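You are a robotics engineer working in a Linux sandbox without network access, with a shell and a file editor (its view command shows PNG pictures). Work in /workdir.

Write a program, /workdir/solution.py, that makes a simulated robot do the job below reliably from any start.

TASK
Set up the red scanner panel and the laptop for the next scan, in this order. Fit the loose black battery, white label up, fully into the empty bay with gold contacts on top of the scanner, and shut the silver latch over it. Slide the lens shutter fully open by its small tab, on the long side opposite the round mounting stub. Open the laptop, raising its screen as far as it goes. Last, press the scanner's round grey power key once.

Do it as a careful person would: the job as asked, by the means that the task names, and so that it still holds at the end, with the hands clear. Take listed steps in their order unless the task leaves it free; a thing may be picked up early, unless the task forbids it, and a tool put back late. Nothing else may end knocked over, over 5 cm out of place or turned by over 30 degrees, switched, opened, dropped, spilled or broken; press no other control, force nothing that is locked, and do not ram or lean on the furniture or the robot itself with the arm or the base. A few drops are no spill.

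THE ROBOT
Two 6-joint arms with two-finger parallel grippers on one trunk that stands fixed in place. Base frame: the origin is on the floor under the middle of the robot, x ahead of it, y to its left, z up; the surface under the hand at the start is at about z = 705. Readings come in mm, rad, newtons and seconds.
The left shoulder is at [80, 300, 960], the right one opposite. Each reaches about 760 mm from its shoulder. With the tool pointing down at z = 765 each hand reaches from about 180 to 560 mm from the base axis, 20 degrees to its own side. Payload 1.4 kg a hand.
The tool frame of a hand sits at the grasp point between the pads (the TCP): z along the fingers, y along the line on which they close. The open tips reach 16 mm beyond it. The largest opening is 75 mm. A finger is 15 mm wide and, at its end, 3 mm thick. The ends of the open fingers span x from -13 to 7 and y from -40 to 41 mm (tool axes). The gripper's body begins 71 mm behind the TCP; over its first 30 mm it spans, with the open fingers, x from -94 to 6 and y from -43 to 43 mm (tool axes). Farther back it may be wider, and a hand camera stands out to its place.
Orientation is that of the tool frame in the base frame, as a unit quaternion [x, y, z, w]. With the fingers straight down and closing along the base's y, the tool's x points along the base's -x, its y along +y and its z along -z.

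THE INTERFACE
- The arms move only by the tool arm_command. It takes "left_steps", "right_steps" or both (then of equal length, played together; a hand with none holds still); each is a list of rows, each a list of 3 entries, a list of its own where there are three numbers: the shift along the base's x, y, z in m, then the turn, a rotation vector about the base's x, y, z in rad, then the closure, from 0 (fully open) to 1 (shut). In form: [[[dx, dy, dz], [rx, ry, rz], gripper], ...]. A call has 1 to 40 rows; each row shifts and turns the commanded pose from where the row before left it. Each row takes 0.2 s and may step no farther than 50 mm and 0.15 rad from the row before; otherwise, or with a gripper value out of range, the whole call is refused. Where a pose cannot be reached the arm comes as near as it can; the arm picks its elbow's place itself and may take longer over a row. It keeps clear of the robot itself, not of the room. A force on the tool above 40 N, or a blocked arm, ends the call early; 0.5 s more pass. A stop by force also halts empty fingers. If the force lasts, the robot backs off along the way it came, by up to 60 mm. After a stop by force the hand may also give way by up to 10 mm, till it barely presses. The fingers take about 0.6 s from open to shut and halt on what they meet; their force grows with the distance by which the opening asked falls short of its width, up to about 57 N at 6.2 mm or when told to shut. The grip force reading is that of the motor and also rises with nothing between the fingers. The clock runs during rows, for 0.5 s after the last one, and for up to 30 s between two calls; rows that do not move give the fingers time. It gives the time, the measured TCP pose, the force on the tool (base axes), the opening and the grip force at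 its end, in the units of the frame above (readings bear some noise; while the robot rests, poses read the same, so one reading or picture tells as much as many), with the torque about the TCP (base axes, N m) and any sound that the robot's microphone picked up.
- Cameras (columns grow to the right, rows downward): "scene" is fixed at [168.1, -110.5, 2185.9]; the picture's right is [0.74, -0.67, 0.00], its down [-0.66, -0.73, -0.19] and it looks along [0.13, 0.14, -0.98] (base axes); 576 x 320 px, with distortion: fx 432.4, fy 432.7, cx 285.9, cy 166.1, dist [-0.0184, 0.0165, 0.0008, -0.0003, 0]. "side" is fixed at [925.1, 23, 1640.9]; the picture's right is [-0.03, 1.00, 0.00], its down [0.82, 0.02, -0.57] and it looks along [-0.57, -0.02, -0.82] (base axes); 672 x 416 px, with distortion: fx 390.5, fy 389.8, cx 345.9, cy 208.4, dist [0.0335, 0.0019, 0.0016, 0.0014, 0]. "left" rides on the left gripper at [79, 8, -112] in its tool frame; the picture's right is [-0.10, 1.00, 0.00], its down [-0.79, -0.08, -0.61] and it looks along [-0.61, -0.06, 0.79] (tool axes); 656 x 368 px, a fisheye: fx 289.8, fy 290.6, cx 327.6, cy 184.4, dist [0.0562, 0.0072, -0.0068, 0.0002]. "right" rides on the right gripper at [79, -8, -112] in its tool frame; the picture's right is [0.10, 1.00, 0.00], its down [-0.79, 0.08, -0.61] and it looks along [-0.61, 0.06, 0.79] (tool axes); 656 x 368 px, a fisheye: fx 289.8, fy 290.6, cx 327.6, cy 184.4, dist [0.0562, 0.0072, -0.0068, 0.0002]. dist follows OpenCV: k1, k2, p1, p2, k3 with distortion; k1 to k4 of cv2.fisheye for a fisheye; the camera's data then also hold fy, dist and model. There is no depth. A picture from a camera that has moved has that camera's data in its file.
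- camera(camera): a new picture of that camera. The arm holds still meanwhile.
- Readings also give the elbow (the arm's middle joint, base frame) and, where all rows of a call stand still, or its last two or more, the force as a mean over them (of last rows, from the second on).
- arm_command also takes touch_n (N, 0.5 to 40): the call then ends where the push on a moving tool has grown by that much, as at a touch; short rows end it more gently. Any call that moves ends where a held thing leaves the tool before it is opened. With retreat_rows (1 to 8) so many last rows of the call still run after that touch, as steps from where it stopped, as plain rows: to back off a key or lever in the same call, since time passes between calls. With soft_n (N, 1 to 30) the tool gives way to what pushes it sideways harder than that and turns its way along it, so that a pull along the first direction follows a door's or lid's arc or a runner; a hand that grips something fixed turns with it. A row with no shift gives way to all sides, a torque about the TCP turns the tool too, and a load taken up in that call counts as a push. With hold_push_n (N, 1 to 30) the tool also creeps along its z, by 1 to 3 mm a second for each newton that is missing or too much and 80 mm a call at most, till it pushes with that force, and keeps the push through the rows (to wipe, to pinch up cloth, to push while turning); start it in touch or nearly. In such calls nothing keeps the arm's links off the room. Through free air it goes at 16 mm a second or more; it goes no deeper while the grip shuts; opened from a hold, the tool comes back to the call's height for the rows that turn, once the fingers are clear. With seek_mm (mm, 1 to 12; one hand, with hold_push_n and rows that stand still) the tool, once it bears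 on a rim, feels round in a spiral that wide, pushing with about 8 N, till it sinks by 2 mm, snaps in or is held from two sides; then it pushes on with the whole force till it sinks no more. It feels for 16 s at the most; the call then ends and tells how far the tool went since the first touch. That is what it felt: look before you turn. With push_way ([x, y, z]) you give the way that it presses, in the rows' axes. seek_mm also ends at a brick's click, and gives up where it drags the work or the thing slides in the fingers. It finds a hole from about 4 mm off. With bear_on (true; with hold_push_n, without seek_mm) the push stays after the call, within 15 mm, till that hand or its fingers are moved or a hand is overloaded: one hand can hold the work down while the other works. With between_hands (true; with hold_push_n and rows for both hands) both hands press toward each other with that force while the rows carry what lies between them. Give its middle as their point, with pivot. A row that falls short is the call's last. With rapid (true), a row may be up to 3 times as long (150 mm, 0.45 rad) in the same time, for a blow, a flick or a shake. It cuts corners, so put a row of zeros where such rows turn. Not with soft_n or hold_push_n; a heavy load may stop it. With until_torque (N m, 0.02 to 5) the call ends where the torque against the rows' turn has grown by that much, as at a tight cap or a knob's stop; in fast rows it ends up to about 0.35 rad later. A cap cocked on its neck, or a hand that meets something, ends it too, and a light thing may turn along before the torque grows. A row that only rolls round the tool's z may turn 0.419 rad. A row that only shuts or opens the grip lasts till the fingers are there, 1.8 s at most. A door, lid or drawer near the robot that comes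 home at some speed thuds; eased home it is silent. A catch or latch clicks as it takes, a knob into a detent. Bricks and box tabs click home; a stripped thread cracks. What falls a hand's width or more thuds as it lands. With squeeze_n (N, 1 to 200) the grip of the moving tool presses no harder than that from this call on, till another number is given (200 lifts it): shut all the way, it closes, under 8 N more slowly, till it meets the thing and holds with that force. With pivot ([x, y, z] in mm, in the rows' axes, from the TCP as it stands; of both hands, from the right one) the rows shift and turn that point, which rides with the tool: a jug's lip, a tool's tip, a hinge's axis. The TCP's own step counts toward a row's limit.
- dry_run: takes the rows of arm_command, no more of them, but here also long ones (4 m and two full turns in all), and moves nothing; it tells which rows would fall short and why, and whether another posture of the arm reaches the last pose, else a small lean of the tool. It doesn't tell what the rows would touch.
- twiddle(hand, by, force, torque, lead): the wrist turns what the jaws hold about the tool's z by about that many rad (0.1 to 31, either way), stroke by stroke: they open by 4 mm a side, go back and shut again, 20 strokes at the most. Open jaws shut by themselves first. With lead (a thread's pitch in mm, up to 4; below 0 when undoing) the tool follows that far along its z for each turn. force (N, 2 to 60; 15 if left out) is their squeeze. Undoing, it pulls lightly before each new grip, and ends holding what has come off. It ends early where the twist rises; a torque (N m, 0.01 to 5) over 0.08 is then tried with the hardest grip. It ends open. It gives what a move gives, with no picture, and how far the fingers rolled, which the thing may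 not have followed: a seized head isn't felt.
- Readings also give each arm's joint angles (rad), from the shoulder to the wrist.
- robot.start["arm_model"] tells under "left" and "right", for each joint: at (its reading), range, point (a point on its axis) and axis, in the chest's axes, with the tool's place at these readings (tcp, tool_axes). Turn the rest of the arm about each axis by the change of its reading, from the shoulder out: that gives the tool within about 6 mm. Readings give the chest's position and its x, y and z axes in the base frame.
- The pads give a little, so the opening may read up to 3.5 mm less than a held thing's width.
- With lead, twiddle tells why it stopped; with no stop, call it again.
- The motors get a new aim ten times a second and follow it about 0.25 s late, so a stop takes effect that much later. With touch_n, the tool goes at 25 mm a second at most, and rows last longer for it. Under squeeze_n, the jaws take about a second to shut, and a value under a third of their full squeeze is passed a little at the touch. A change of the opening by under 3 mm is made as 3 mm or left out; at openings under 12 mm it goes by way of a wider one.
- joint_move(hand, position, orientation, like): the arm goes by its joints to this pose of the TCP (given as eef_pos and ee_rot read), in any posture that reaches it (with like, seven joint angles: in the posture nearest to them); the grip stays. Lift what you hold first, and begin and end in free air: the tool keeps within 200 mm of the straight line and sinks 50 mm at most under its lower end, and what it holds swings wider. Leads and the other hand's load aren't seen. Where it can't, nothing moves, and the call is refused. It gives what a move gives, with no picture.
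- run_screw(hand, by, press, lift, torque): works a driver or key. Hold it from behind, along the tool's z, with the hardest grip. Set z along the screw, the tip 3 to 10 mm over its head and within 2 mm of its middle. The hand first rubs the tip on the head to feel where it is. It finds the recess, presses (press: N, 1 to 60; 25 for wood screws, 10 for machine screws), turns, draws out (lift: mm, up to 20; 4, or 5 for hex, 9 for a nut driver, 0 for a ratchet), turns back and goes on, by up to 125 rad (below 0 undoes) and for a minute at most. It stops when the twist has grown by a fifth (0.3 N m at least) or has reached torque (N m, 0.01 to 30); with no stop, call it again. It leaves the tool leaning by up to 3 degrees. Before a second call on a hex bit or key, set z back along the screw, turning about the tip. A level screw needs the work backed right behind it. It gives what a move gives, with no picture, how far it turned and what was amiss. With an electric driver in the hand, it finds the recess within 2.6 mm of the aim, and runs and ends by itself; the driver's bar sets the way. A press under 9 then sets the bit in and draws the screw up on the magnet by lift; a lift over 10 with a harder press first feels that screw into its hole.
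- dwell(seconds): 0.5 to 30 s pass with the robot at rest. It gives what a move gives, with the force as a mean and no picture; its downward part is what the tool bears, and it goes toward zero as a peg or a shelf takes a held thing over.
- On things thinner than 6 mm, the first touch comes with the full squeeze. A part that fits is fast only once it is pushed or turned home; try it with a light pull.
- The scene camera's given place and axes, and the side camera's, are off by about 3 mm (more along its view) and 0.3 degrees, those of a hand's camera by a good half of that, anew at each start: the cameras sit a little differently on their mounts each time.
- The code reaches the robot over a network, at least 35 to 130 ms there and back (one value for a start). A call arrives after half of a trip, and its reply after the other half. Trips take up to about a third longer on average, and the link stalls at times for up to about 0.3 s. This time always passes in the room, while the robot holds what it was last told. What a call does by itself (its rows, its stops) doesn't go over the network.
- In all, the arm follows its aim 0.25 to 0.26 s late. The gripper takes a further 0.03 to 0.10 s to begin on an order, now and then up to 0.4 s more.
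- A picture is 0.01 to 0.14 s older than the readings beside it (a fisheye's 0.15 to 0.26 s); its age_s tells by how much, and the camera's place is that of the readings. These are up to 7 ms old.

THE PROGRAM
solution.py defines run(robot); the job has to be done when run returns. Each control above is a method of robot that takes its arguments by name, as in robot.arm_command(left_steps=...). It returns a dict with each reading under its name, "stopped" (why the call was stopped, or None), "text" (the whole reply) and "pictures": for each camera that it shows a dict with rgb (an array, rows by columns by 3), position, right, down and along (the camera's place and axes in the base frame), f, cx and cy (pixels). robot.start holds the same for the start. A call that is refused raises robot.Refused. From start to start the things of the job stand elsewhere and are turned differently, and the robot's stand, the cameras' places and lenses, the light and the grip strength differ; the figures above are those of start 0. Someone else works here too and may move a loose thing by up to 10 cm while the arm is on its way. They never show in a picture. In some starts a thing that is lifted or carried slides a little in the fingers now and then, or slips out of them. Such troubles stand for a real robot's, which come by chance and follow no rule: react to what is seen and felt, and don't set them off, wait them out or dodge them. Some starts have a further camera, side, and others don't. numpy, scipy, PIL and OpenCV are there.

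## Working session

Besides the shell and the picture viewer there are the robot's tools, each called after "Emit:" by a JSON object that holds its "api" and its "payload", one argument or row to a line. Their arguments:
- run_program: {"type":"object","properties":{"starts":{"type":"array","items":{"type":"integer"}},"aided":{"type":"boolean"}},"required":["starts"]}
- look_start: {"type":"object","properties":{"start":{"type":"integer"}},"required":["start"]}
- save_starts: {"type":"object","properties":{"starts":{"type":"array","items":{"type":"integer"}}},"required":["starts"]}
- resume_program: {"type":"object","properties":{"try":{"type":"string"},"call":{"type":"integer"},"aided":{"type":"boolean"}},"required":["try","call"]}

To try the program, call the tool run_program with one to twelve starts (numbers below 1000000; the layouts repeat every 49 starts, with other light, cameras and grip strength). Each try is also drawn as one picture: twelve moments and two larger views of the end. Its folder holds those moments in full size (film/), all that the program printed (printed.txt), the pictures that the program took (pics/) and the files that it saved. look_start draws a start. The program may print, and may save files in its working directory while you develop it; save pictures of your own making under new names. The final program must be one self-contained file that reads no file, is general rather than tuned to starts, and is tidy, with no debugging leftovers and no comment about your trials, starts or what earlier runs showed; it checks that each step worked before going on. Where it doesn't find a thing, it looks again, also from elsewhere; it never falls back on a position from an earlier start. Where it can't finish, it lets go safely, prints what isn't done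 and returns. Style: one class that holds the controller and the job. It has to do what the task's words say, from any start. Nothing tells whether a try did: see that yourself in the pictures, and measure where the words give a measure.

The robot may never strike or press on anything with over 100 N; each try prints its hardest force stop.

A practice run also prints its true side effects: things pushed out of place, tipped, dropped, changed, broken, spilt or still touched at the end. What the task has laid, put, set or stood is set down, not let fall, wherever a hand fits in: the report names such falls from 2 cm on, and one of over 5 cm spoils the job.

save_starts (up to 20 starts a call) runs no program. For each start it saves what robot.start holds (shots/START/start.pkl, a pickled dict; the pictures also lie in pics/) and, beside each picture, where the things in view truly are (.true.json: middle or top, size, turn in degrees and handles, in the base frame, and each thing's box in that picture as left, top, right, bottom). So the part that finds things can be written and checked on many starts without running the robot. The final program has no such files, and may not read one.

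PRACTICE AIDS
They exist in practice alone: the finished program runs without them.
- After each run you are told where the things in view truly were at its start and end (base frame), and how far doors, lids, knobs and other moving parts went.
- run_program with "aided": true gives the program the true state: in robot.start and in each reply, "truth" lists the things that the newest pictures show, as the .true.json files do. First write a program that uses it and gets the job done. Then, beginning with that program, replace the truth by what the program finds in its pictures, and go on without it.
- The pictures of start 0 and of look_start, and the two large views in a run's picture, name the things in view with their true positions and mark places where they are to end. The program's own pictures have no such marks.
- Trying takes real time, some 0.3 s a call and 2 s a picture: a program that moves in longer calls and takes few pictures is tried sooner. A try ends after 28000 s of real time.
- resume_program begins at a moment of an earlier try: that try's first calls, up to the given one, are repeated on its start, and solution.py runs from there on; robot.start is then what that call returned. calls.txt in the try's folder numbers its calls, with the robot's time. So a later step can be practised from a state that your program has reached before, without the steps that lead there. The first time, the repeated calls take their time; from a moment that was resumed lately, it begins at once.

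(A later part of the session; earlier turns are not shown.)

```bash
cd /workdir; tools/pr 021_start18 | sed -n '/^drag/,/^dragged/p' | head -42 | cut -c1-140; tools/pr 021_start34 | sed -n '/^drag/,/^dragged/p' | head -36| cut -c1-140;  tools/lg 021_start47 | cut -c1-150
```

```text
drag scanner right hold [113.6 170.   46.8 125.9 -27.9 -69.3] load [ 3.5 -8.8  0. ] to [ -6.3 -76.3   0.    0.    0.  -53.4] t13
  see 5 right ('scanner',) 0.88 29 False
  detect right scanner True
  see 6 right ('scanner',) 0.81 26 False
push 8/3 of 232 4.7 N soft 7.9 w 0.0 r t45 err [ 0.6  1.1 -3. ] [0.6 1.2 1.6] F [6.6, -6.2, -4.1] w 0.0 40.2
push 42/24 of 232 4.1 N soft 7.8 w -0.3 r t46 err [ 8.5 10.  -0.7] [2.5 1.6 7.2] F [3.3, -1.1, -1.8] w 0.0 40.6
push 69/58 of 232 1.8 N soft 7.7 w -0.3 r t48 err [3.7 3.6 0.2] [1.6 1.1 4.4] F [3.4, -2.4, -2.6] w 0.0 41.1
push 86/85 of 232 0.4 N soft 7.4 w -0.3 r t50 err [0.8 1.2 2.4] [ 0.5 -0.2  0.7] F [3.2, -0.8, -3.7] w 0.0 41.0
push 102/102 of 232 0.2 N soft 7.1 w -0.1 r t51 err [0.2 0.3 1.8] [0.2 0.1 0.4] F [2.0, -0.1, -4.0] w 0.0 40.8
push 118/118 of 232 0.2 N soft 6.9 w 0.0 r t52 err [-0.   0.1  1.2] [ 0.3 -0.2  0.1] F [2.8, -0.6, -3.4] w 0.0 40.6
push 135/134 of 232 0.2 N soft 6.6 w 0.1 r t54 err [ 0.9 -0.   1. ] [0.3 0.  0.3] F [1.4, -0.9, -1.9] w 0.0 41.0
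push 151/151 of 232 0.1 N soft 6.4 w 0.2 r t55 err [-1.6 -1.4  0.9] [ 0.1  0.1 -0.2] F [1.0, -0.7, -3.1] w 0.0 41.2
push 166/167 of 232 0.1 N soft 6.3 w 0.2 r t56 err [-1.9 -0.9  1.6] [ 0.2 -0.  -0.4] F [0.8, -1.0, -3.5] w 0.0 41.0
push 184/182 of 232 0.2 N soft 6.3 w 0.3 r t58 err [-1.6 -1.  -0.7] [-0.   0.3  0.9] F [1.0, -0.8, -3.9] w 0.0 40.7
push 199/200 of 232 0.0 N soft 6.5 w 0.3 r t59 err [-2.6 -0.9  0.1] [-0.1  0.1 -0.1] F [0.7, -0.5, -3.1] w 0.0 41.0
push 216/215 of 232 0.2 N soft 6.7 w 0.3 r t60 err [-1.4 -0.8  1. ] [ 0.1 -0.2  0.4] F [-1.2, -0.3, -2.6] w 0.0 41.0
push 221/222 of 232 0.0 N soft 6.8 w 0.4 r t61 err [-1.4 -0.3  1.6] [ 0.  -0.1  0.2] F [0.4, -1.1, -2.9] w 0.0 41.0
push 224/224 of 232 0.2 N soft 6.9 w 0.5 r t62 err [-1.5 -0.8  0.5] [-0.   0.2  0.5] F [-0.3, -1.8, -3.0] w 0.0 40.8
push 228/227 of 232 0.2 N soft 6.9 w 0.5 r t63 err [-1.8 -0.9  0.1] [0.1 0.3 0.5] F [1.0, -1.4, -3.2] w 0.0 41.0
push 231/231 of 232 0.0 N soft 7.0 w 0.5 r t64 err [-2.5 -1.2  0.1] [-0.   0.2  0.1] F [0.0, -1.2, -2.8] w 0.0 40.4
  see 7 right ('scanner',) 0.09 10 False
  detect right scanner True
dragged [ 6.4 -6.6  0.4 -0.   0.   0.3]; from home [ 6.4 -6.6  0.4 -0.   0.   0.3] t74
drag scanner right hold [113.6 170.   46.8 125.9 -27.9 -69.3] load [ 3.5 -8.8  0. ] to [ -4.3 -72.8   0.    0.    0.  -50.7] t74
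  see 8 right ('scanner',) 0.81 26 False
push 2/3 of 221 4.7 N soft 7.8 w 0.0 r t91 err [-1.1 -2.8 -2.6] [-0.6  0.  -0.5] F [8.0, -7.0, -4.0] w 0.0 40.7
push 4/6 of 221 4.9 N soft 7.9 w -0.2 r t92 err [-1.7 -3.6 -1.9] [-0.7 -0.1 -0.9] F [5.3, -8.1, -0.8] w 0.0 40.0
push 5/8 of 221 5.1 N soft 7.9 w -0.4 r t93 err [-1.6 -4.1 -0.9] [-0.9 -0.4 -1.1] F [6.7, -8.0, -3.8] w 0.0 40.6
push 6/8 of 221 7.0 N soft 7.9 w -0.5 r t94 err [-1.8 -3.4 -1.8] [-0.6 -0.6 -1. ] F [4.4, -7.3, -2.0] w 0.0 41.0
push 8/9 of 221 8.7 N soft 7.9 w -0.6 r t96 err [-1.3 -2.8 -1.3] [-0.2  0.1 -0.4] F [5.2, -8.4, -1.0] w 0.0 40.6
push 12/12 of 221 8.9 N soft 7.9 w -0.7 r t97 err [-0.9 -2.2  0.2] [0.3 0.1 0.1] F [8.3, -9.3, -2.8] w 0.0 41.0
push 20/20 of 221 8.9 N soft 7.9 w -0.7 r t98 err [-1.5 -3.   1.3] [0.  0.3 0.3] F [6.1, -10.5, -2.7] w 0.0 41.0
push 109/36 of 221 8.9 N soft 6.4 w -0.6 r t100 err [ 21.5  10.5 -14.6] [ 8.7  6.5 26.1] F [4.4, 0.2, -2.3] w 0.0 40.0
push 125/125 of 221 0.0 N soft 6.7 w -2.1 r t103 err [ 7.6  6.9 14.6] [ 0.8 -2.3  1.8] F [1.2, -1.2, -3.3] w 0.0 40.6
push 142/141 of 221 0.0 N soft 6.5 w -1.0 r t104 err [ 5.9  4.4 10. ] [ 0.  -1.9  1.2] F [1.4, -0.5, -4.8] w 0.0 41.3
push 161/158 of 221 0.0 N soft 6.3 w -0.3 r t105 err [3.2 1.7 2.9] [-0.1 -0.4  1.4] F [1.7, -0.6, -3.1] w 0.0 40.8
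push 180/177 of 221 0.0 N soft 6.3 w -0.1 r t107 err [1.5 0.3 1. ] [-0.5  0.2  1.8] F [1.0, -1.6, -1.8] w 0.0 41.3
push 198/196 of 221 0.0 N soft 6.4 w -0.0 r t108 err [0.3 0.4 0.3] [-0.5  0.2  1.3] F [0.8, -1.1, -3.6] w 0.0 40.9
push 213/211 of 221 0.0 N soft 6.6 w 0.0 r t110 err [1.8 0.7 1.9] [-0.1  0.   1.6] F [-0.4, -1.3, -3.0] w 0.0 40.6
push 220/216 of 221 0.0 N soft 6.7 w 0.2 r t110 err [ 1.2 -0.2  0.7] [-0.2  0.3  1.8] F [-0.7, -1.6, -2.7] w 0.0 41.6
  see 9 right ('scanner',) 0.00 53 False
  detect right scanner True
drag scanner left hold [ -77.8 -144.8   51.3 -107.3   82.3    7.3] load [ 7.6 -3.1  0. ] to [32.5 -4.7  0.   0.   0.  27.5] t13
  see 5 left ('scanner',) 0.99 87 True
  see 6 left ('scanner',) 0.83 90 True
push 3/3 of 112 4.1 N soft 8.2 w 0.0 l t41 err [-0.7  1.2 -0.2] [-0.3 -0.1 -0. ] F [4.0, 2.2, -1.5] w 0.0 40.0
push 4/9 of 112 4.1 N soft 8.3 w -0.0 l t42 err [-1.6  2.1  0.2] [ 0.2 -0.9  1.6] F [9.8, 1.7, -1.5] w 0.0 40.3
push 6/7 of 112 6.2 N soft 8.3 w 0.0 l t43 err [-0.8  2.6 -0.2] [ 0.7 -0.2  0.5] F [4.2, 3.6, 0.9] w 0.0 40.4
push 6/10 of 112 6.3 N soft 8.3 w -0.0 l t45 err [-1.6  3.1 -0. ] [ 0.5 -0.9  1.4] F [10.4, 2.2, -1.8] w 0.0 40.6
push 12/9 of 112 8.3 N soft 8.2 w -0.0 l t46 err [-0.4  2.3 -0. ] [ 0.2  0.7 -0.4] F [7.8, 4.3, 2.6] w 0.0 40.6
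push 20/24 of 112 8.0 N soft 8.2 w -0.0 l t47 err [-1.5  2.1  0.8] [ 0.2 -0.6  1.3] F [10.9, 4.4, -1.5] w 0.0 40.4
push 95/36 of 112 8.4 N soft 6.6 w 0.0 l t49 err [ 1.7  6.3 -5.7] [ -2.7   8.5 -19.5] F [5.2, -2.2, -1.1] w 0.0 40.0
push 103/102 of 112 0.0 N soft 7.0 w -0.6 l t51 err [ 0.2 -0.2  4. ] [-0.4 -0.4 -0.4] F [2.8, -0.8, -1.5] w 0.0 40.7
push 107/106 of 112 0.0 N soft 6.9 w -0.2 l t52 err [ 0.4 -0.2  2.9] [-0.4 -0.5 -0.2] F [3.0, -0.9, -3.0] w 0.0 41.1
push 111/110 of 112 0.0 N soft 6.9 w 0.0 l t53 err [-1.4  1.9 -0.5] [ 0.  -0.2 -0.5] F [4.4, -0.9, -3.0] w 0.0 40.8
  see 7 right ('scanner',) 0.96 89 True
dragged [19.4  5.2  0.8 -0.1 -0.3  9.6]; from home [19.4  5.2  0.8 -0.1 -0.3  9.6] t64
drag scanner left hold [ -79.  -142.3   51.3  -91.2   99.5   -2.4] load [ 7.6 -3.1  0. ] to [20.4 -4.8  0.   0.   0.  17.5] t64
  see 8 left ('scanner',) 0.83 62 True
push 5/3 of 71 4.1 N soft 7.6 w 0.0 l t88 err [-0.4  2.6 -1.8] [-0.1  0.6 -1.1] F [2.0, 4.1, -0.7] w 0.0 40.5
push 5/15 of 71 3.9 N soft 7.8 w -0.2 l t90 err [-2.3  2.8 -0.8] [ 1.  -1.5  2.8] F [10.1, 2.3, -1.4] w 0.0 40.3
push 9/8 of 71 6.6 N soft 7.7 w -0.3 l t91 err [-0.7  2.   0.8] [ 0.9  0.2 -0.1] F [-2.0, 6.5, 2.5] w 0.0 40.2
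push 11/17 of 71 6.5 N soft 7.7 w -0.2 l t92 err [-1.4  1.3  0. ] [ 0.3 -0.8  1.6] F [10.7, 3.4, -1.3] w 0.0 40.2
push 14/15 of 71 7.3 N soft 7.6 w -0.2 l t94 err [-0.5  1.2  2.7] [ 0.3 -0.   0.2] F [0.8, 6.9, 2.1] w 0.0 40.7
push 18/20 of 71 7.4 N soft 7.5 w 0.0 l t95 err [-0.6  1.   1.2] [ 0.  -0.1  0.1] F [11.5, 4.4, -2.2] w 0.0 39.9
push 32/26 of 71 7.7 N soft 7.3 w 0.2 l t96 err [ 0.8 -0.   0.7] [-0.   0.4 -2.3] F [9.5, 2.8, -0.5] w 0.0 40.1
push 71/48 of 71 6.9 N soft 6.0 w 0.2 l t97 err [-25.2  -7.   -7.3] [ -1.5   6.6 -10.8] F [3.7, -3.1, -3.4] w 0.0 40.3
  see 9 left ('scanner',) 0.95 102 True
dragged [22.8 11.8  0.2 -0.4 -0.1  7.8]; from home [40.8 20.7  1.  -0.7 -0.2 17.4] t103
drag scanner right hold [ 138.3  135.7   51.8   56.3 -120.7  -76.9] load [-7.3  2.9  0. ] to [-13.1   3.7   0.    0.    0.   12.2] t103
  see 10 right ('scanner',) 1.00 92 True
  see 11 right ('scanner',) 1.00 15 False
push 8/3 of 51 3.9 N soft 3.4 w 0.0 r t126 err [-2.4  3.1  4.2] [ 0.3 -0.5 -0.4] F [-8.2, 0.0, 3.7] w 0.0 45.6
push 19/24 of 51 2.4 N soft 3.6 w 0.3 r t127 err [ 1.6 -2.9  2.6] [0.7 0.3 1.1] F [-10.5, -0.3, 5.2] w 0.0 45.7
push 27/35 of 51 3.8 N soft 3.7 w 0.5 r t128 err [ 3.8 -5.1  2.5] [ 0.7 -0.1  1.6] F [-11.6, -3.0, 2.0] w 0.0 46.7
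push 42/41 of 51 6.0 N soft 3.9 w 0.7 r t129 err [ 1.  -1.9  2.9] [ 0.2 -0.6 -0.4] F [-9.0, -3.2, 4.4] w 0.0 46.1
push 43/45 of 51 5.8 N soft 3.9 w 0.9 r t130 err [ 1.3 -1.9  3. ] [ 0.2 -0.2  0.2] F [-12.3, -3.0, 4.3] w 0.0 45.6
push 45/46 of 51 7.8 N soft 4.0 w 1.1 r t131 err [ 1.1 -1.   3.6] [ 0.3 -0.3  0.4] F [-10.0, -5.1, 3.5] w 0.0 46.4
/workdir/runs/021_start47
plan_drag 8.0s
plan_drag 2.0s
drag scanner right hold [107.3 174.3  46.8 119.7  15.8 -46.8] load [ 3.5 -8.8  0. ] to [  2.  -58.3   0.    0.    0.  -40. ] t13
  see 6 right ('scanner',) 0.68 43 False
dragged [ 11.3 -50.9   0.4   0.1  -0.2 -19.2]; from home [ 11.3 -50.9   0.4   0.1  -0.2 -19.2] t59
plan_drag 2.1s
drag scanner left hold [ 136.8 -135.7   51.8 -110.3 -101.1   95.2] load [-8.8  0.   0. ] to [-30.1   6.2   0.    0.    0.  -23.3] t59
  see 9 left ('scanner',) 0.67 29 False
dragged [-49.1   8.8  -0.1   0.3  -0.1 -17.8]; from home [-31.  -27.9   0.3   0.6   0.1 -36.9] t107
plan_drag 0.9s
drag scanner left hold [142.4  11.   48.  155.9  -0.  -90. ] load [14.9  0.   6. ] to [39.6 -0.8  0.   0.   0.  -2.3] t107
  see 11 left ('scanner',) 0.00 0 False
dragged [41.1 -0.8 -0.   0.1 -0.1 -2.4]; from home [  1.4 -53.2   0.1   0.7  -0.  -39.3] t138
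pick right pitch -20 [ 0.  0. 29.] battery at [ 4.498e+02 -1.472e+02  7.051e+02 -0.000e+00  0.000e+00 -4.000e-01]
  see 13 right ('scanner',) 0.14 4 False
  see 14 right ('scanner',) 0.00 0 False
  see 15 right ('scanner',) 0.00 0 False
set down at [ 1.843e+02  2.009e+02 -1.000e+00 -2.000e-01 -7.000e-01 -9.680e+01]
  see 16 right ('scanner',) 0.00 0 False
plan_drag 3.9s
drag scanner left hold [140.4  11.   52.3 169.1  -0.  -61.6] load [14.9  0.   6. ] to [128.2  -8.2   0.    0.    0.   -7.4] t168
  see 17 left ('scanner',) 0.68 49 False
  see 18 left ('scanner',) 0.65 53 False
  detect left scanner True
dragged [126.3  21.9   1.   -0.5  -0.4 -21.5]; from home [ 111.6 -117.     0.7   -0.    -0.   -60.8] t221
plan_drag 1.8s
drag scanner right hold [ 136.8   94.3   51.8 -110.3 -101.1   95.2] load [-11.7   0.    0. ] to [-78.7 -26.6   0.    0.    0.   37.4] t221
dragged [-91.7 -23.6  -0.1  -0.2   0.1  29.1]; from home [ 46.9 -47.9   0.5  -0.1   0.1 -31.8] t270
plan_drag 3.5s
drag scanner left hold [142.4  11.   48.  155.9  -0.  -90. ] load [14.9  0.   6. ] to [39.6 -0.8  0.   0.   0.  -2.3] t270
  see 21 left ('scanner',) 0.00 0 False
dragged [-2.1  4.4 -0.5 -0.   0.2 -0.3]; from home [ 47.4 -43.1  -0.   -0.1   0.3 -32.1] t298
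pick right pitch 50 [ 0.  0. 27.] battery at [ 4.532e+02 -1.469e+02  7.074e+02 -1.300e+00 -7.000e-01  4.450e+01]
plan_drag 4.4s
drag scanner left hold [141.6  11.   50.3 163.1  -0.  -76.1] load [14.9  0.   6. ] to [39.6 -0.8  0.   0.   0.  -2.3] t311
  see 24 left ('scanner',) 0.61 67 False
dragged [ 0.1  0.9 -0.2  0.2  0.1 -0.1]; from home [ 47.5 -42.3  -0.4   0.2   0.5 -31.9] t338
plan_drag 2.5s
drag scanner left hold [141.6  11.   50.3 163.1  -0.  -76.1] load [14.9  0.   6. ] to [39.6 -0.8  0.   0.   0.  -2.3] t338
dragged [-0.4  0.8 -0.3  0.   0.1 -0. ]; from home [ 47.4 -41.8  -0.4   0.2   0.3 -32.1] t357
plan_drag 2.6s
drag scanner left hold [142.4  11.   48.  155.9  -0.  -90. ] load [14.9  0.   6. ] to [39.6 -0.8  0.   0.   0.  -2.3] t357
  see 28 left ('scanner',) 0.00 0 False
dragged [-0.1  0.2 -0.2  0.2  0.1 -0. ]; from home [ 47.4 -41.5  -0.6   0.5   0.3 -32.1] t377
pick right pitch 50 [ 0.  0. 27.] battery at [ 441.4 -165.4  705.    -0.    -0.    42.6]
  see 31 right ('scanner',) 0.00 0 False
Mishap: the battery slipped out of the fingers
  detect right battery False
pick right pitch 50 [ 0.  0. 27.] battery at [ 437.6 -167.   705.    -0.    -0.    43.4]
  see 36 right ('scanner',) 0.00 0 False
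  see 37 right ('battery',) 1.00 13 False
  see 37 right ('battery',) 1.00 12 False
  see 37 right ('scanner',) 0.37 7 False
  see 38 right ('battery',) 0.00 0 False
  see 38 right ('battery',) 0.00 0 False
  see 39 right ('battery',) 0.00 0 False
  see 39 right ('battery',) 0.00 0 False
  see 40 right ('battery',) 0.00 0 False
  see 40 right ('battery',) 0.00 0 False
DONE fit the battery t441
latch 88 t474
DONE shut the latch t474
shutter 34.5 t509
plan_drag 0.1s
drag scanner right hold [ 139.2   90.    51.8  -73.3 -104.6   66.7] load [-9.4  3.8  0. ] to [-57.7   4.4   0.    0.    0.   35.3] t509
  !! right 533.4 stopped in row 4 (right hand): the force on the tool passed its limit at 40 N (the readings are from after the stop); the commanded p
dragged [-72.3  -0.6  -0.2   0.2   0.1  24.4]; from home [-15.3  -1.3  -0.7  -0.4   0.4  -7.6] t545
DONE open the shutter t545
  see 52 side ('laptop',) 0.94 15 False
  scan lid False 0.58 37 value 30.0
  see 55 side ('laptop',) 0.94 15 False
  scan lid False 0.44 28 value 30.0
  see 58 side ('laptop',) 0.94 15 False
  scan lid False 0.55 35 value 25.0
  see 61 scene ('laptop',) 0.53 25 False
  see 61 side ('laptop',) 0.29 15 False
  see 61 scene ('laptop',) 0.53 25 False
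  detect scene laptop False
  see 61 side ('laptop',) 0.29 15 False
  detect side laptop True
  scan lid False 0.33 20 value 75.0
Mishap: the laptop is not to be seen
  see 66 side ('laptop',) 0.94 15 False
  scan lid False 0.55 35 value 30.0
  see 69 side ('laptop',) 0.94 15 False
  scan lid False 0.44 28 value 30.0
  see 72 side ('laptop',) 0.94 15 False
  scan lid False 0.59 38 value 25.0
  see 75 scene ('laptop',) 0.52 24 False
  see 75 side ('laptop',) 0.29 15 False
  see 75 scene ('laptop',) 0.52 24 False
  detect scene laptop False
  see 75 side ('laptop',) 0.29 15 False
  detect side laptop True
  scan lid False 0.42 25 value 75.0
Mishap: the laptop is not to be seen
  see 80 side ('laptop',) 0.94 15 False
  scan lid False 0.55 35 value 30.0
  see 83 side ('laptop',) 0.94 15 False
  scan lid False 0.41 26 value 30.0
  see 86 side ('laptop',) 0.94 15 False
  scan lid False 0.69 44 value 25.0
  see 89 scene ('laptop',) 0.55 26 False
  see 89 side ('laptop',) 0.29 15 False
  see 89 scene ('laptop',) 0.55 26 False
  detect scene laptop False
  see 89 side ('laptop',) 0.29 15 False
  detect side laptop True
  scan lid False 0.40 24 value 75.0
Mishap: the laptop is not to be seen
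Not done: open the laptop, press the power key
```

```bash
cd /workdir && ls && wc -l src/*.py && cat src/10_geometry.py
```

```text
__pycache__
exp
pics
runs
shots
solution.py
src
start0
tools
v
  301 src/10_geometry.py
  187 src/20_vision.py
  293 src/30_filter.py
  232 src/40_motion.py
  102 src/50_find.py
  205 src/60_battery.py
  128 src/70_controls.py
   88 src/75_laptop.py
  125 src/80_drag.py
   47 src/90_job.py
 1708 total
"""Sets up the scanner panel and the laptop: battery, latch, shutter, lid, power key.

Lengths are in mm, angles in rad, poses are 4 x 4 frames in the robot's base frame. One
Kalman filter holds the places of the things and the errors of the arms and cameras; each
picture corrects it by a fit of the things' edges. Moves are chosen from many candidates
by reach and clearance, and each step is checked in a picture before the next begins.
"""
from contextlib import contextmanager

import cv2
import numpy as np
from scipy.interpolate import interp1d
from scipy.sparse.csgraph import dijkstra
from scipy.spatial.transform import Rotation

DEG = np.pi / 180
TABLE = 705.0
SIDE = {'left': 1, 'right': -1}
OTHER = {'left': 'right', 'right': 'left'}


# ------------------------------------------------------------------------------ frames

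def shift(x=0.0, y=0.0, z=0.0):
    """Frames moved by x, y and z, which may be arrays."""
    frames = np.zeros(np.broadcast(x, y, z).shape + (4, 4)) + np.eye(4)
    frames[..., 0, 3], frames[..., 1, 3], frames[..., 2, 3] = x, y, z
    return frames


def at(points):
    """Frames moved to the points."""
    return shift(*np.moveaxis(np.asarray(points, float), -1, 0))


def turn(axis, angle):
    """Frames turned about the axis 'x', 'y' or 'z'."""
    a, b = {'x': (1, 2), 'y': (2, 0), 'z': (0, 1)}[axis]
    frames = np.zeros(np.shape(angle) + (4, 4)) + np.eye(4)
    frames[..., a, a] = frames[..., b, b] = np.cos(angle)
    frames[..., b, a] = np.sin(angle)
    frames[..., a, b] = -np.sin(angle)
    return frames


def twist(six):
    """Frames from a shift and three angles."""
    six = np.asarray(six, float)
    return at(six[..., :3]) @ turn('z', six[..., 5]) @ turn('y', six[..., 4]) @ turn('x', six[..., 3])


def inverse(frames):
    return np.linalg.inv(frames)


def carry(frames, points):
    """Points of a frame, seen from outside it."""
    points = np.asarray(points, float)
    if points.ndim == 1:
        return frames[..., :3, :3] @ points + frames[..., :3, 3]
    return points @ np.swapaxes(frames[..., :3, :3], -1, -2) + frames[..., None, :3, 3]


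def rotation_between(start, end):
    """The rotation vector, in base axes, that turns one frame into another."""
    return Rotation.from_matrix(end[:3, :3] @ start[:3, :3].T).as_rotvec()


def heading(frame):
    return np.arctan2(frame[..., 1, 0], frame[..., 0, 0])


def wrap(angle):
    return (angle + np.pi) % (2 * np.pi) - np.pi


def norm(vectors):
    return np.linalg.norm(vectors, axis=-1)


def unit(vectors):
    return vectors / (norm(vectors)[..., None] + 1e-12)


def box_distance(points, low, high):
    beyond = np.maximum(np.maximum(low - points, points - high), 0)
    return np.sqrt(np.einsum('...i,...i', beyond, beyond))


def box_rim(low, high):
    """Points round the upper rim of a box."""
    share = np.linspace(0, 1, int(max(np.subtract(high, low)) / 25) + 3)
    x, y = np.concatenate([grid(share, (0, 1)), grid((0, 1), share)], 1)
    return low + np.column_stack([x, y, np.full(len(x), 0.95)]) * np.subtract(high, low)


def grid(*axes):
    """All combinations of the axes' values, one flat array for each axis."""
    return [a.ravel() for a in np.meshgrid(*axes, indexing='ij')]


# --------------------------------------------------------------------------------- arm

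LOWER = np.array([-2.583, -1.536, 0.035, -1.536, 0.035, -2.059])
UPPER = np.array([3.019, 2.059, 3.054, 1.536, 3.107, 2.059])
UPPER_ARM, FOREARM, WRIST, ELBOW_BEND = 264.0, 252.2, 73.8, 0.2403
PARK = np.array([-0.75, -0.55, 2.0, 0.92, np.pi / 2, 0.0])
SLACK = np.array([0.2, 0.7, 0.28, 0.3, 0.3, 0.27]) * DEG    # how far friction holds a joint behind its aim
STIFFNESS = np.array([80, 80, 80, 10, 10, 10]) * 1000.0       # N mm per rad
MOST_GIVE = 90.0    # an arm that is held farther behind its aim counts as blocked
JOINT_LEVER = np.array([450, 450, 350, 200, 200, 100])
TOOL = shift(44.0, 0.0, 166.3)
DOWN = turn('y', np.pi)
TIP = shift(0.0, 0.0, 16.0)
OPEN = 75.0
CAMERA = shift(79, 0, -112) @ turn('y', -0.657) @ turn('z', np.pi / 2)
# A finger's outline: height along the tool, its back edge and its thickness.
FINGER = np.array([[16, -5, 3], [6, -13, 3.5], [-12, -28, 6.5], [-31, -47, 13.5],
                   [-46, -67, 21], [-55, -93, 23], [-72, -93, 24]])


def arm_frames(hand, q):
    """The frames of shoulder, elbow, wrist, hand and tool at the joint angles q."""
    s, q = SIDE[hand], np.moveaxis(np.asarray(q, float), -1, 0)
    shoulder = shift(60, 300 * s, 960) @ turn('z', -s * q[0]) @ shift(20) @ turn('y', q[1])
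    elbow = shoulder @ shift(z=UPPER_ARM) @ turn('y', q[2] - ELBOW_BEND)
    wrist = elbow @ shift(z=FOREARM) @ turn('y', q[3] + ELBOW_BEND)
    palm = wrist @ shift(z=WRIST) @ turn('x', -s * (q[4] - np.pi / 2)) @ turn('z', -s * q[5])
    return shoulder, elbow, wrist, palm, palm @ TOOL


def forward(hand, q):
    return arm_frames(hand, q)[-1]


def backward(hand, poses):
    """The joint angles for tool poses; NaN where the arm is too short."""
    s = SIDE[hand]
    palm = shift(-60, -300 * s, -960) @ poses @ inverse(TOOL)
    swing = np.arctan2(palm[..., 1, 3], palm[..., 0, 3])
    palm = turn('z', -swing) @ palm
    pitch = np.arctan2(palm[..., 0, 2], palm[..., 2, 2]) % (2 * np.pi)
    yaw = np.arcsin(np.clip(-palm[..., 1, 2], -1, 1))
    rest = turn('x', -yaw) @ turn('y', -pitch) @ palm
    roll = np.arctan2(rest[..., 1, 0], rest[..., 0, 0])
    out = palm[..., 0, 3] - 20 - WRIST * np.sin(pitch)
    up = palm[..., 2, 3] - WRIST * np.cos(pitch)
    cosine = (out ** 2 + up ** 2 - UPPER_ARM ** 2 - FOREARM ** 2) / (2 * UPPER_ARM * FOREARM)
    bend = np.arccos(np.where(np.abs(cosine) <= 1, cosine, np.nan))
    lift = np.arctan2(out, up) - np.arctan2(FOREARM * np.sin(bend), UPPER_ARM + FOREARM * np.cos(bend))
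    return np.stack([-s * swing, lift, bend + ELBOW_BEND, pitch - lift - bend - ELBOW_BEND,
                     np.pi / 2 - s * yaw, -s * roll], -1)


def tip_slopes(hand, q):
    """How far the fingertips move for each joint's turn, in mm per rad."""
    tips = carry(forward(hand, q[..., None, :] + 1e-4 * np.eye(7, 6)), TIP[:3, 3])
    return (tips[..., :6, :] - tips[..., 6:, :]) / 1e-4


def softness(hand, q, ways):
    """How far the fingertips give under a force in the ways, in mm per N."""
    return (tip_slopes(hand, q) @ ways[..., None])[..., 0] ** 2 @ (1 / STIFFNESS)


def finger_balls(width):
    """Balls (x, y, z, radius) in the tool frame that fill both fingers, those of the tips first."""
    balls = []
    for z in (14.5, 9, 2, -6, -14, -24, -36, -50, -62):
        back, thick = (np.interp(-z, -FINGER[:, 0], FINGER[:, k]) for k in (1, 2))
        r = thick / 2
        for x in np.linspace(6.5 - r, back + r, 3 if z > 0 else 5):
            balls += [[x, side * (width / 2 + r), z, r] for side in (1, -1)]
    return np.array(balls)


TIP_BALLS = finger_balls(0)[:18]
# The gripper's body, its motor and, last, the camera on its stalk.
HAND_BALLS = np.array([[x, y, -86, 15] for x in (-79, -56, -32, -9) for y in (-28, 0, 28)]
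                      + [[-44, 0, -122, 36], [-44, 0, -166, 38], [20, 0, -132, 12], [50, 0, -128, 12],
                         [86, 0, -120, 22]], float)


def link_balls(frames):
    """Balls (x, y, z, radius) along the upper arm, the forearm and the wrist."""
    shoulder, elbow, wrist = frames[:3]
    centres = np.concatenate([carry(shoulder, [[0, 0, z] for z in (90, 150, 210, 264)]),
                              carry(elbow, [[0, 0, z] for z in (60, 120, 180, 252)]),
                              carry(wrist, [[0, 0, 37]])], -2)
    radii = np.broadcast_to([38, 38, 42, 55, 45, 38, 35, 40, 34.0], centres.shape[:-1])
    return np.concatenate([centres, radii[..., None]], -1)


def leaning(leans, spin_step=15):
    """Tool orientations that lean from straight down by the given degrees."""
    rows = [(lean, way, spin) for lean in leans for way in range(0, 360, 20 if lean else 360)
            for spin in range(0, 360, spin_step)]
    lean, way, spin = np.array(rows).T * DEG
    return turn('z', way) @ turn('y', -lean) @ turn('z', spin) @ DOWN


def angle_between(a, b):
    return np.arccos(np.clip((unit(a) * unit(b)).sum(-1), -1, 1))


def tip_lead(turns, ways):
    """How far the shut fingers reach beyond the middle of their tips, by orientation and way."""
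    return (carry(turns, TIP_BALLS[:, :3] - TIP[:3, 3]) @ np.transpose(ways) + TIP_BALLS[:, 3:]).max(-2)


def touching(points, ways, turns):
    """Poses of the shut hand, by orientation and point, whose tips bear on each point in its way."""
    return at(points - tip_lead(turns, ways)[..., None] * ways) @ turns[:, None] @ inverse(TIP)


def pinching(frame, pitches, depth):
    """Tool poses that close along the frame's y from above, with the tips depth below its origin."""
    flip, pitch = grid((0, np.pi), np.array(pitches) * DEG)
    height = 16 * np.cos(pitch) + np.where(pitch > 0, 6.5, -5) * np.sin(pitch) - depth
    return frame @ shift(z=height) @ turn('z', flip) @ turn('y', -pitch) @ DOWN


# ------------------------------------------------------------------------------ things

# Each part is a box (part, frame that it rides on, low corner, high corner).
PARTS = [
    ('table', 'room', (-2000, -2000, 0), (2000, 2000, TABLE)),
    ('trunk', 'room', (-78, -430, 800), (163, 430, 862)),
    ('trunk', 'room', (-70, -30, 862), (-10, 30, 1400)),
    ('trunk', 'room', (20, 260, 862), (110, 340, 990)),
    ('trunk', 'room', (20, -340, 862), (110, -260, 990)),
    ('scanner', 'scanner', (-22, -160, 0), (123, 160, 71)),
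    ('strip', 'scanner', (-68, -157, 0), (-22, 157, 69)),
    ('rim', 'scanner', (-68, 58, 60), (-22, 150, 75.5)),
    ('stub', 'scanner', (-121, -28, 7), (-68, 28, 63)),
    ('post', 'scanner', (-49, 48, 69), (-40, 57, 106)),
    ('bar', 'latch', (-6, -5.5, 99.5), (54, 5.5, 103.5)),
    ('fin', 'latch', (24, -3, 103), (54, 3, 117)),
    ('tab', 'shutter', (123, 7, 22), (140, 15, 52)),
    ('battery', 'battery', (-19, -42, 0), (19, 42, 30)),
    ('base', 'laptop', (-204, -284, 0), (204, 6, 35)),
    ('plug', 'laptop', (-275, -220, 0), (-204, -185, 35)),
    ('lid', 'lid', (-204, -270, -3.5), (204, -7, 8.5)),
]
BAY = shift(-44.6, 104.3, 69.0)
LATCH_PIVOT = shift(-44.6, 52.6)
POWER_KEY = np.array([-39.6, -122.0, 71.0])
DISPLAY = np.column_stack(grid(np.linspace(-54, -32, 6), np.linspace(-42, 32, 12), [71]))
LATCH_SHUT = 90 * DEG
SHUTTER_TRAVEL = 34.0
HINGE = shift(z=40.0)
RED_TOP = 71.0
LID_STOP = 130 * DEG
LOOKOUTS = np.array([[x, y, TABLE + 30] for x in (300, 540) for y in (0, 280, -280)])
RIDERS = {'scanner': ('scanner', 'latch', 'shutter'), 'laptop': ('laptop', 'lid'), 'battery': ('battery',)}
# The middle of a thing's friction on the table, how widely that friction is spread, and its force.
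FOOTING = {'scanner': (shift(25, 0), 105, 15), 'laptop': (shift(0, -130), 145, 21)}


def battery_grasps():
    """Tool poses in the battery's frame, with the fingertips clear of the bay's rim, and how awkward each is."""
    poses = np.concatenate([pinching(shift(0, along, 30) @ turn('z', np.pi / 2), range(-30, 61, 10), 18)
                            for along in (-20, -10, 0, 10, 20)])
    pitch = np.arcsin(-poses[:, 2, 0])
    return poses, 8 * np.abs(pitch + 10 * DEG) + 25 * np.maximum(pitch - 25 * DEG, 0) + 0.25 * np.abs(poses[:, 1, 3])


GRASPS, GRASP_COST = battery_grasps()


def lid_moment(angle):
    """What it takes to raise the lid against its friction and its weight, in N mm."""
    return np.maximum(1400 + 1250 * np.cos(angle), 900)


def lid_ways(angles):
    """The ways to push the lid: square to it, but flatter while it is low, as the arms are soft upward."""
    return turn('x', -np.maximum(angles, 0.7 * angles + 27 * DEG))[:, :3, 2]


def slid(name, point, direction, steps):
    """A thing's poses, seen from the first, as the point is slid 10 mm at a time, and the force that this takes."""
    centre, radius, friction = FOOTING[name]
    way = turn('z', direction)[:3, 0]
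    lever = np.cross(point - centre[:3, 3], way)[2] / radius
    advance = 10 / (1 + lever ** 2)
    half = turn('z', advance * lever / radius / 2)
    step = centre @ half @ at(advance * way) @ half @ inverse(centre)
    return np.array([np.linalg.matrix_power(step, k) for k in range(steps + 1)]), friction / np.hypot(1, lever)


def overhang(start, ends):
    """How much farther out to the side the scanner comes, where the table may end."""
    corners = np.column_stack(grid((-68, 123), (-160, 160), [0]))
    return np.maximum(np.abs(carry(ends, corners)[..., 1]).max(-1) - np.abs(carry(start, corners)[:, 1]).max(), 0)


def displacement(name, start, ends):
    """How far a thing is out of place, as a share of 50 mm or of 30 degrees."""
    change = inverse(start @ FOOTING[name][0]) @ ends @ FOOTING[name][0]
    return ((norm(change[..., :2, 3]) / 50) ** 4 + (heading(change) / (30 * DEG)) ** 4) ** 0.25
```

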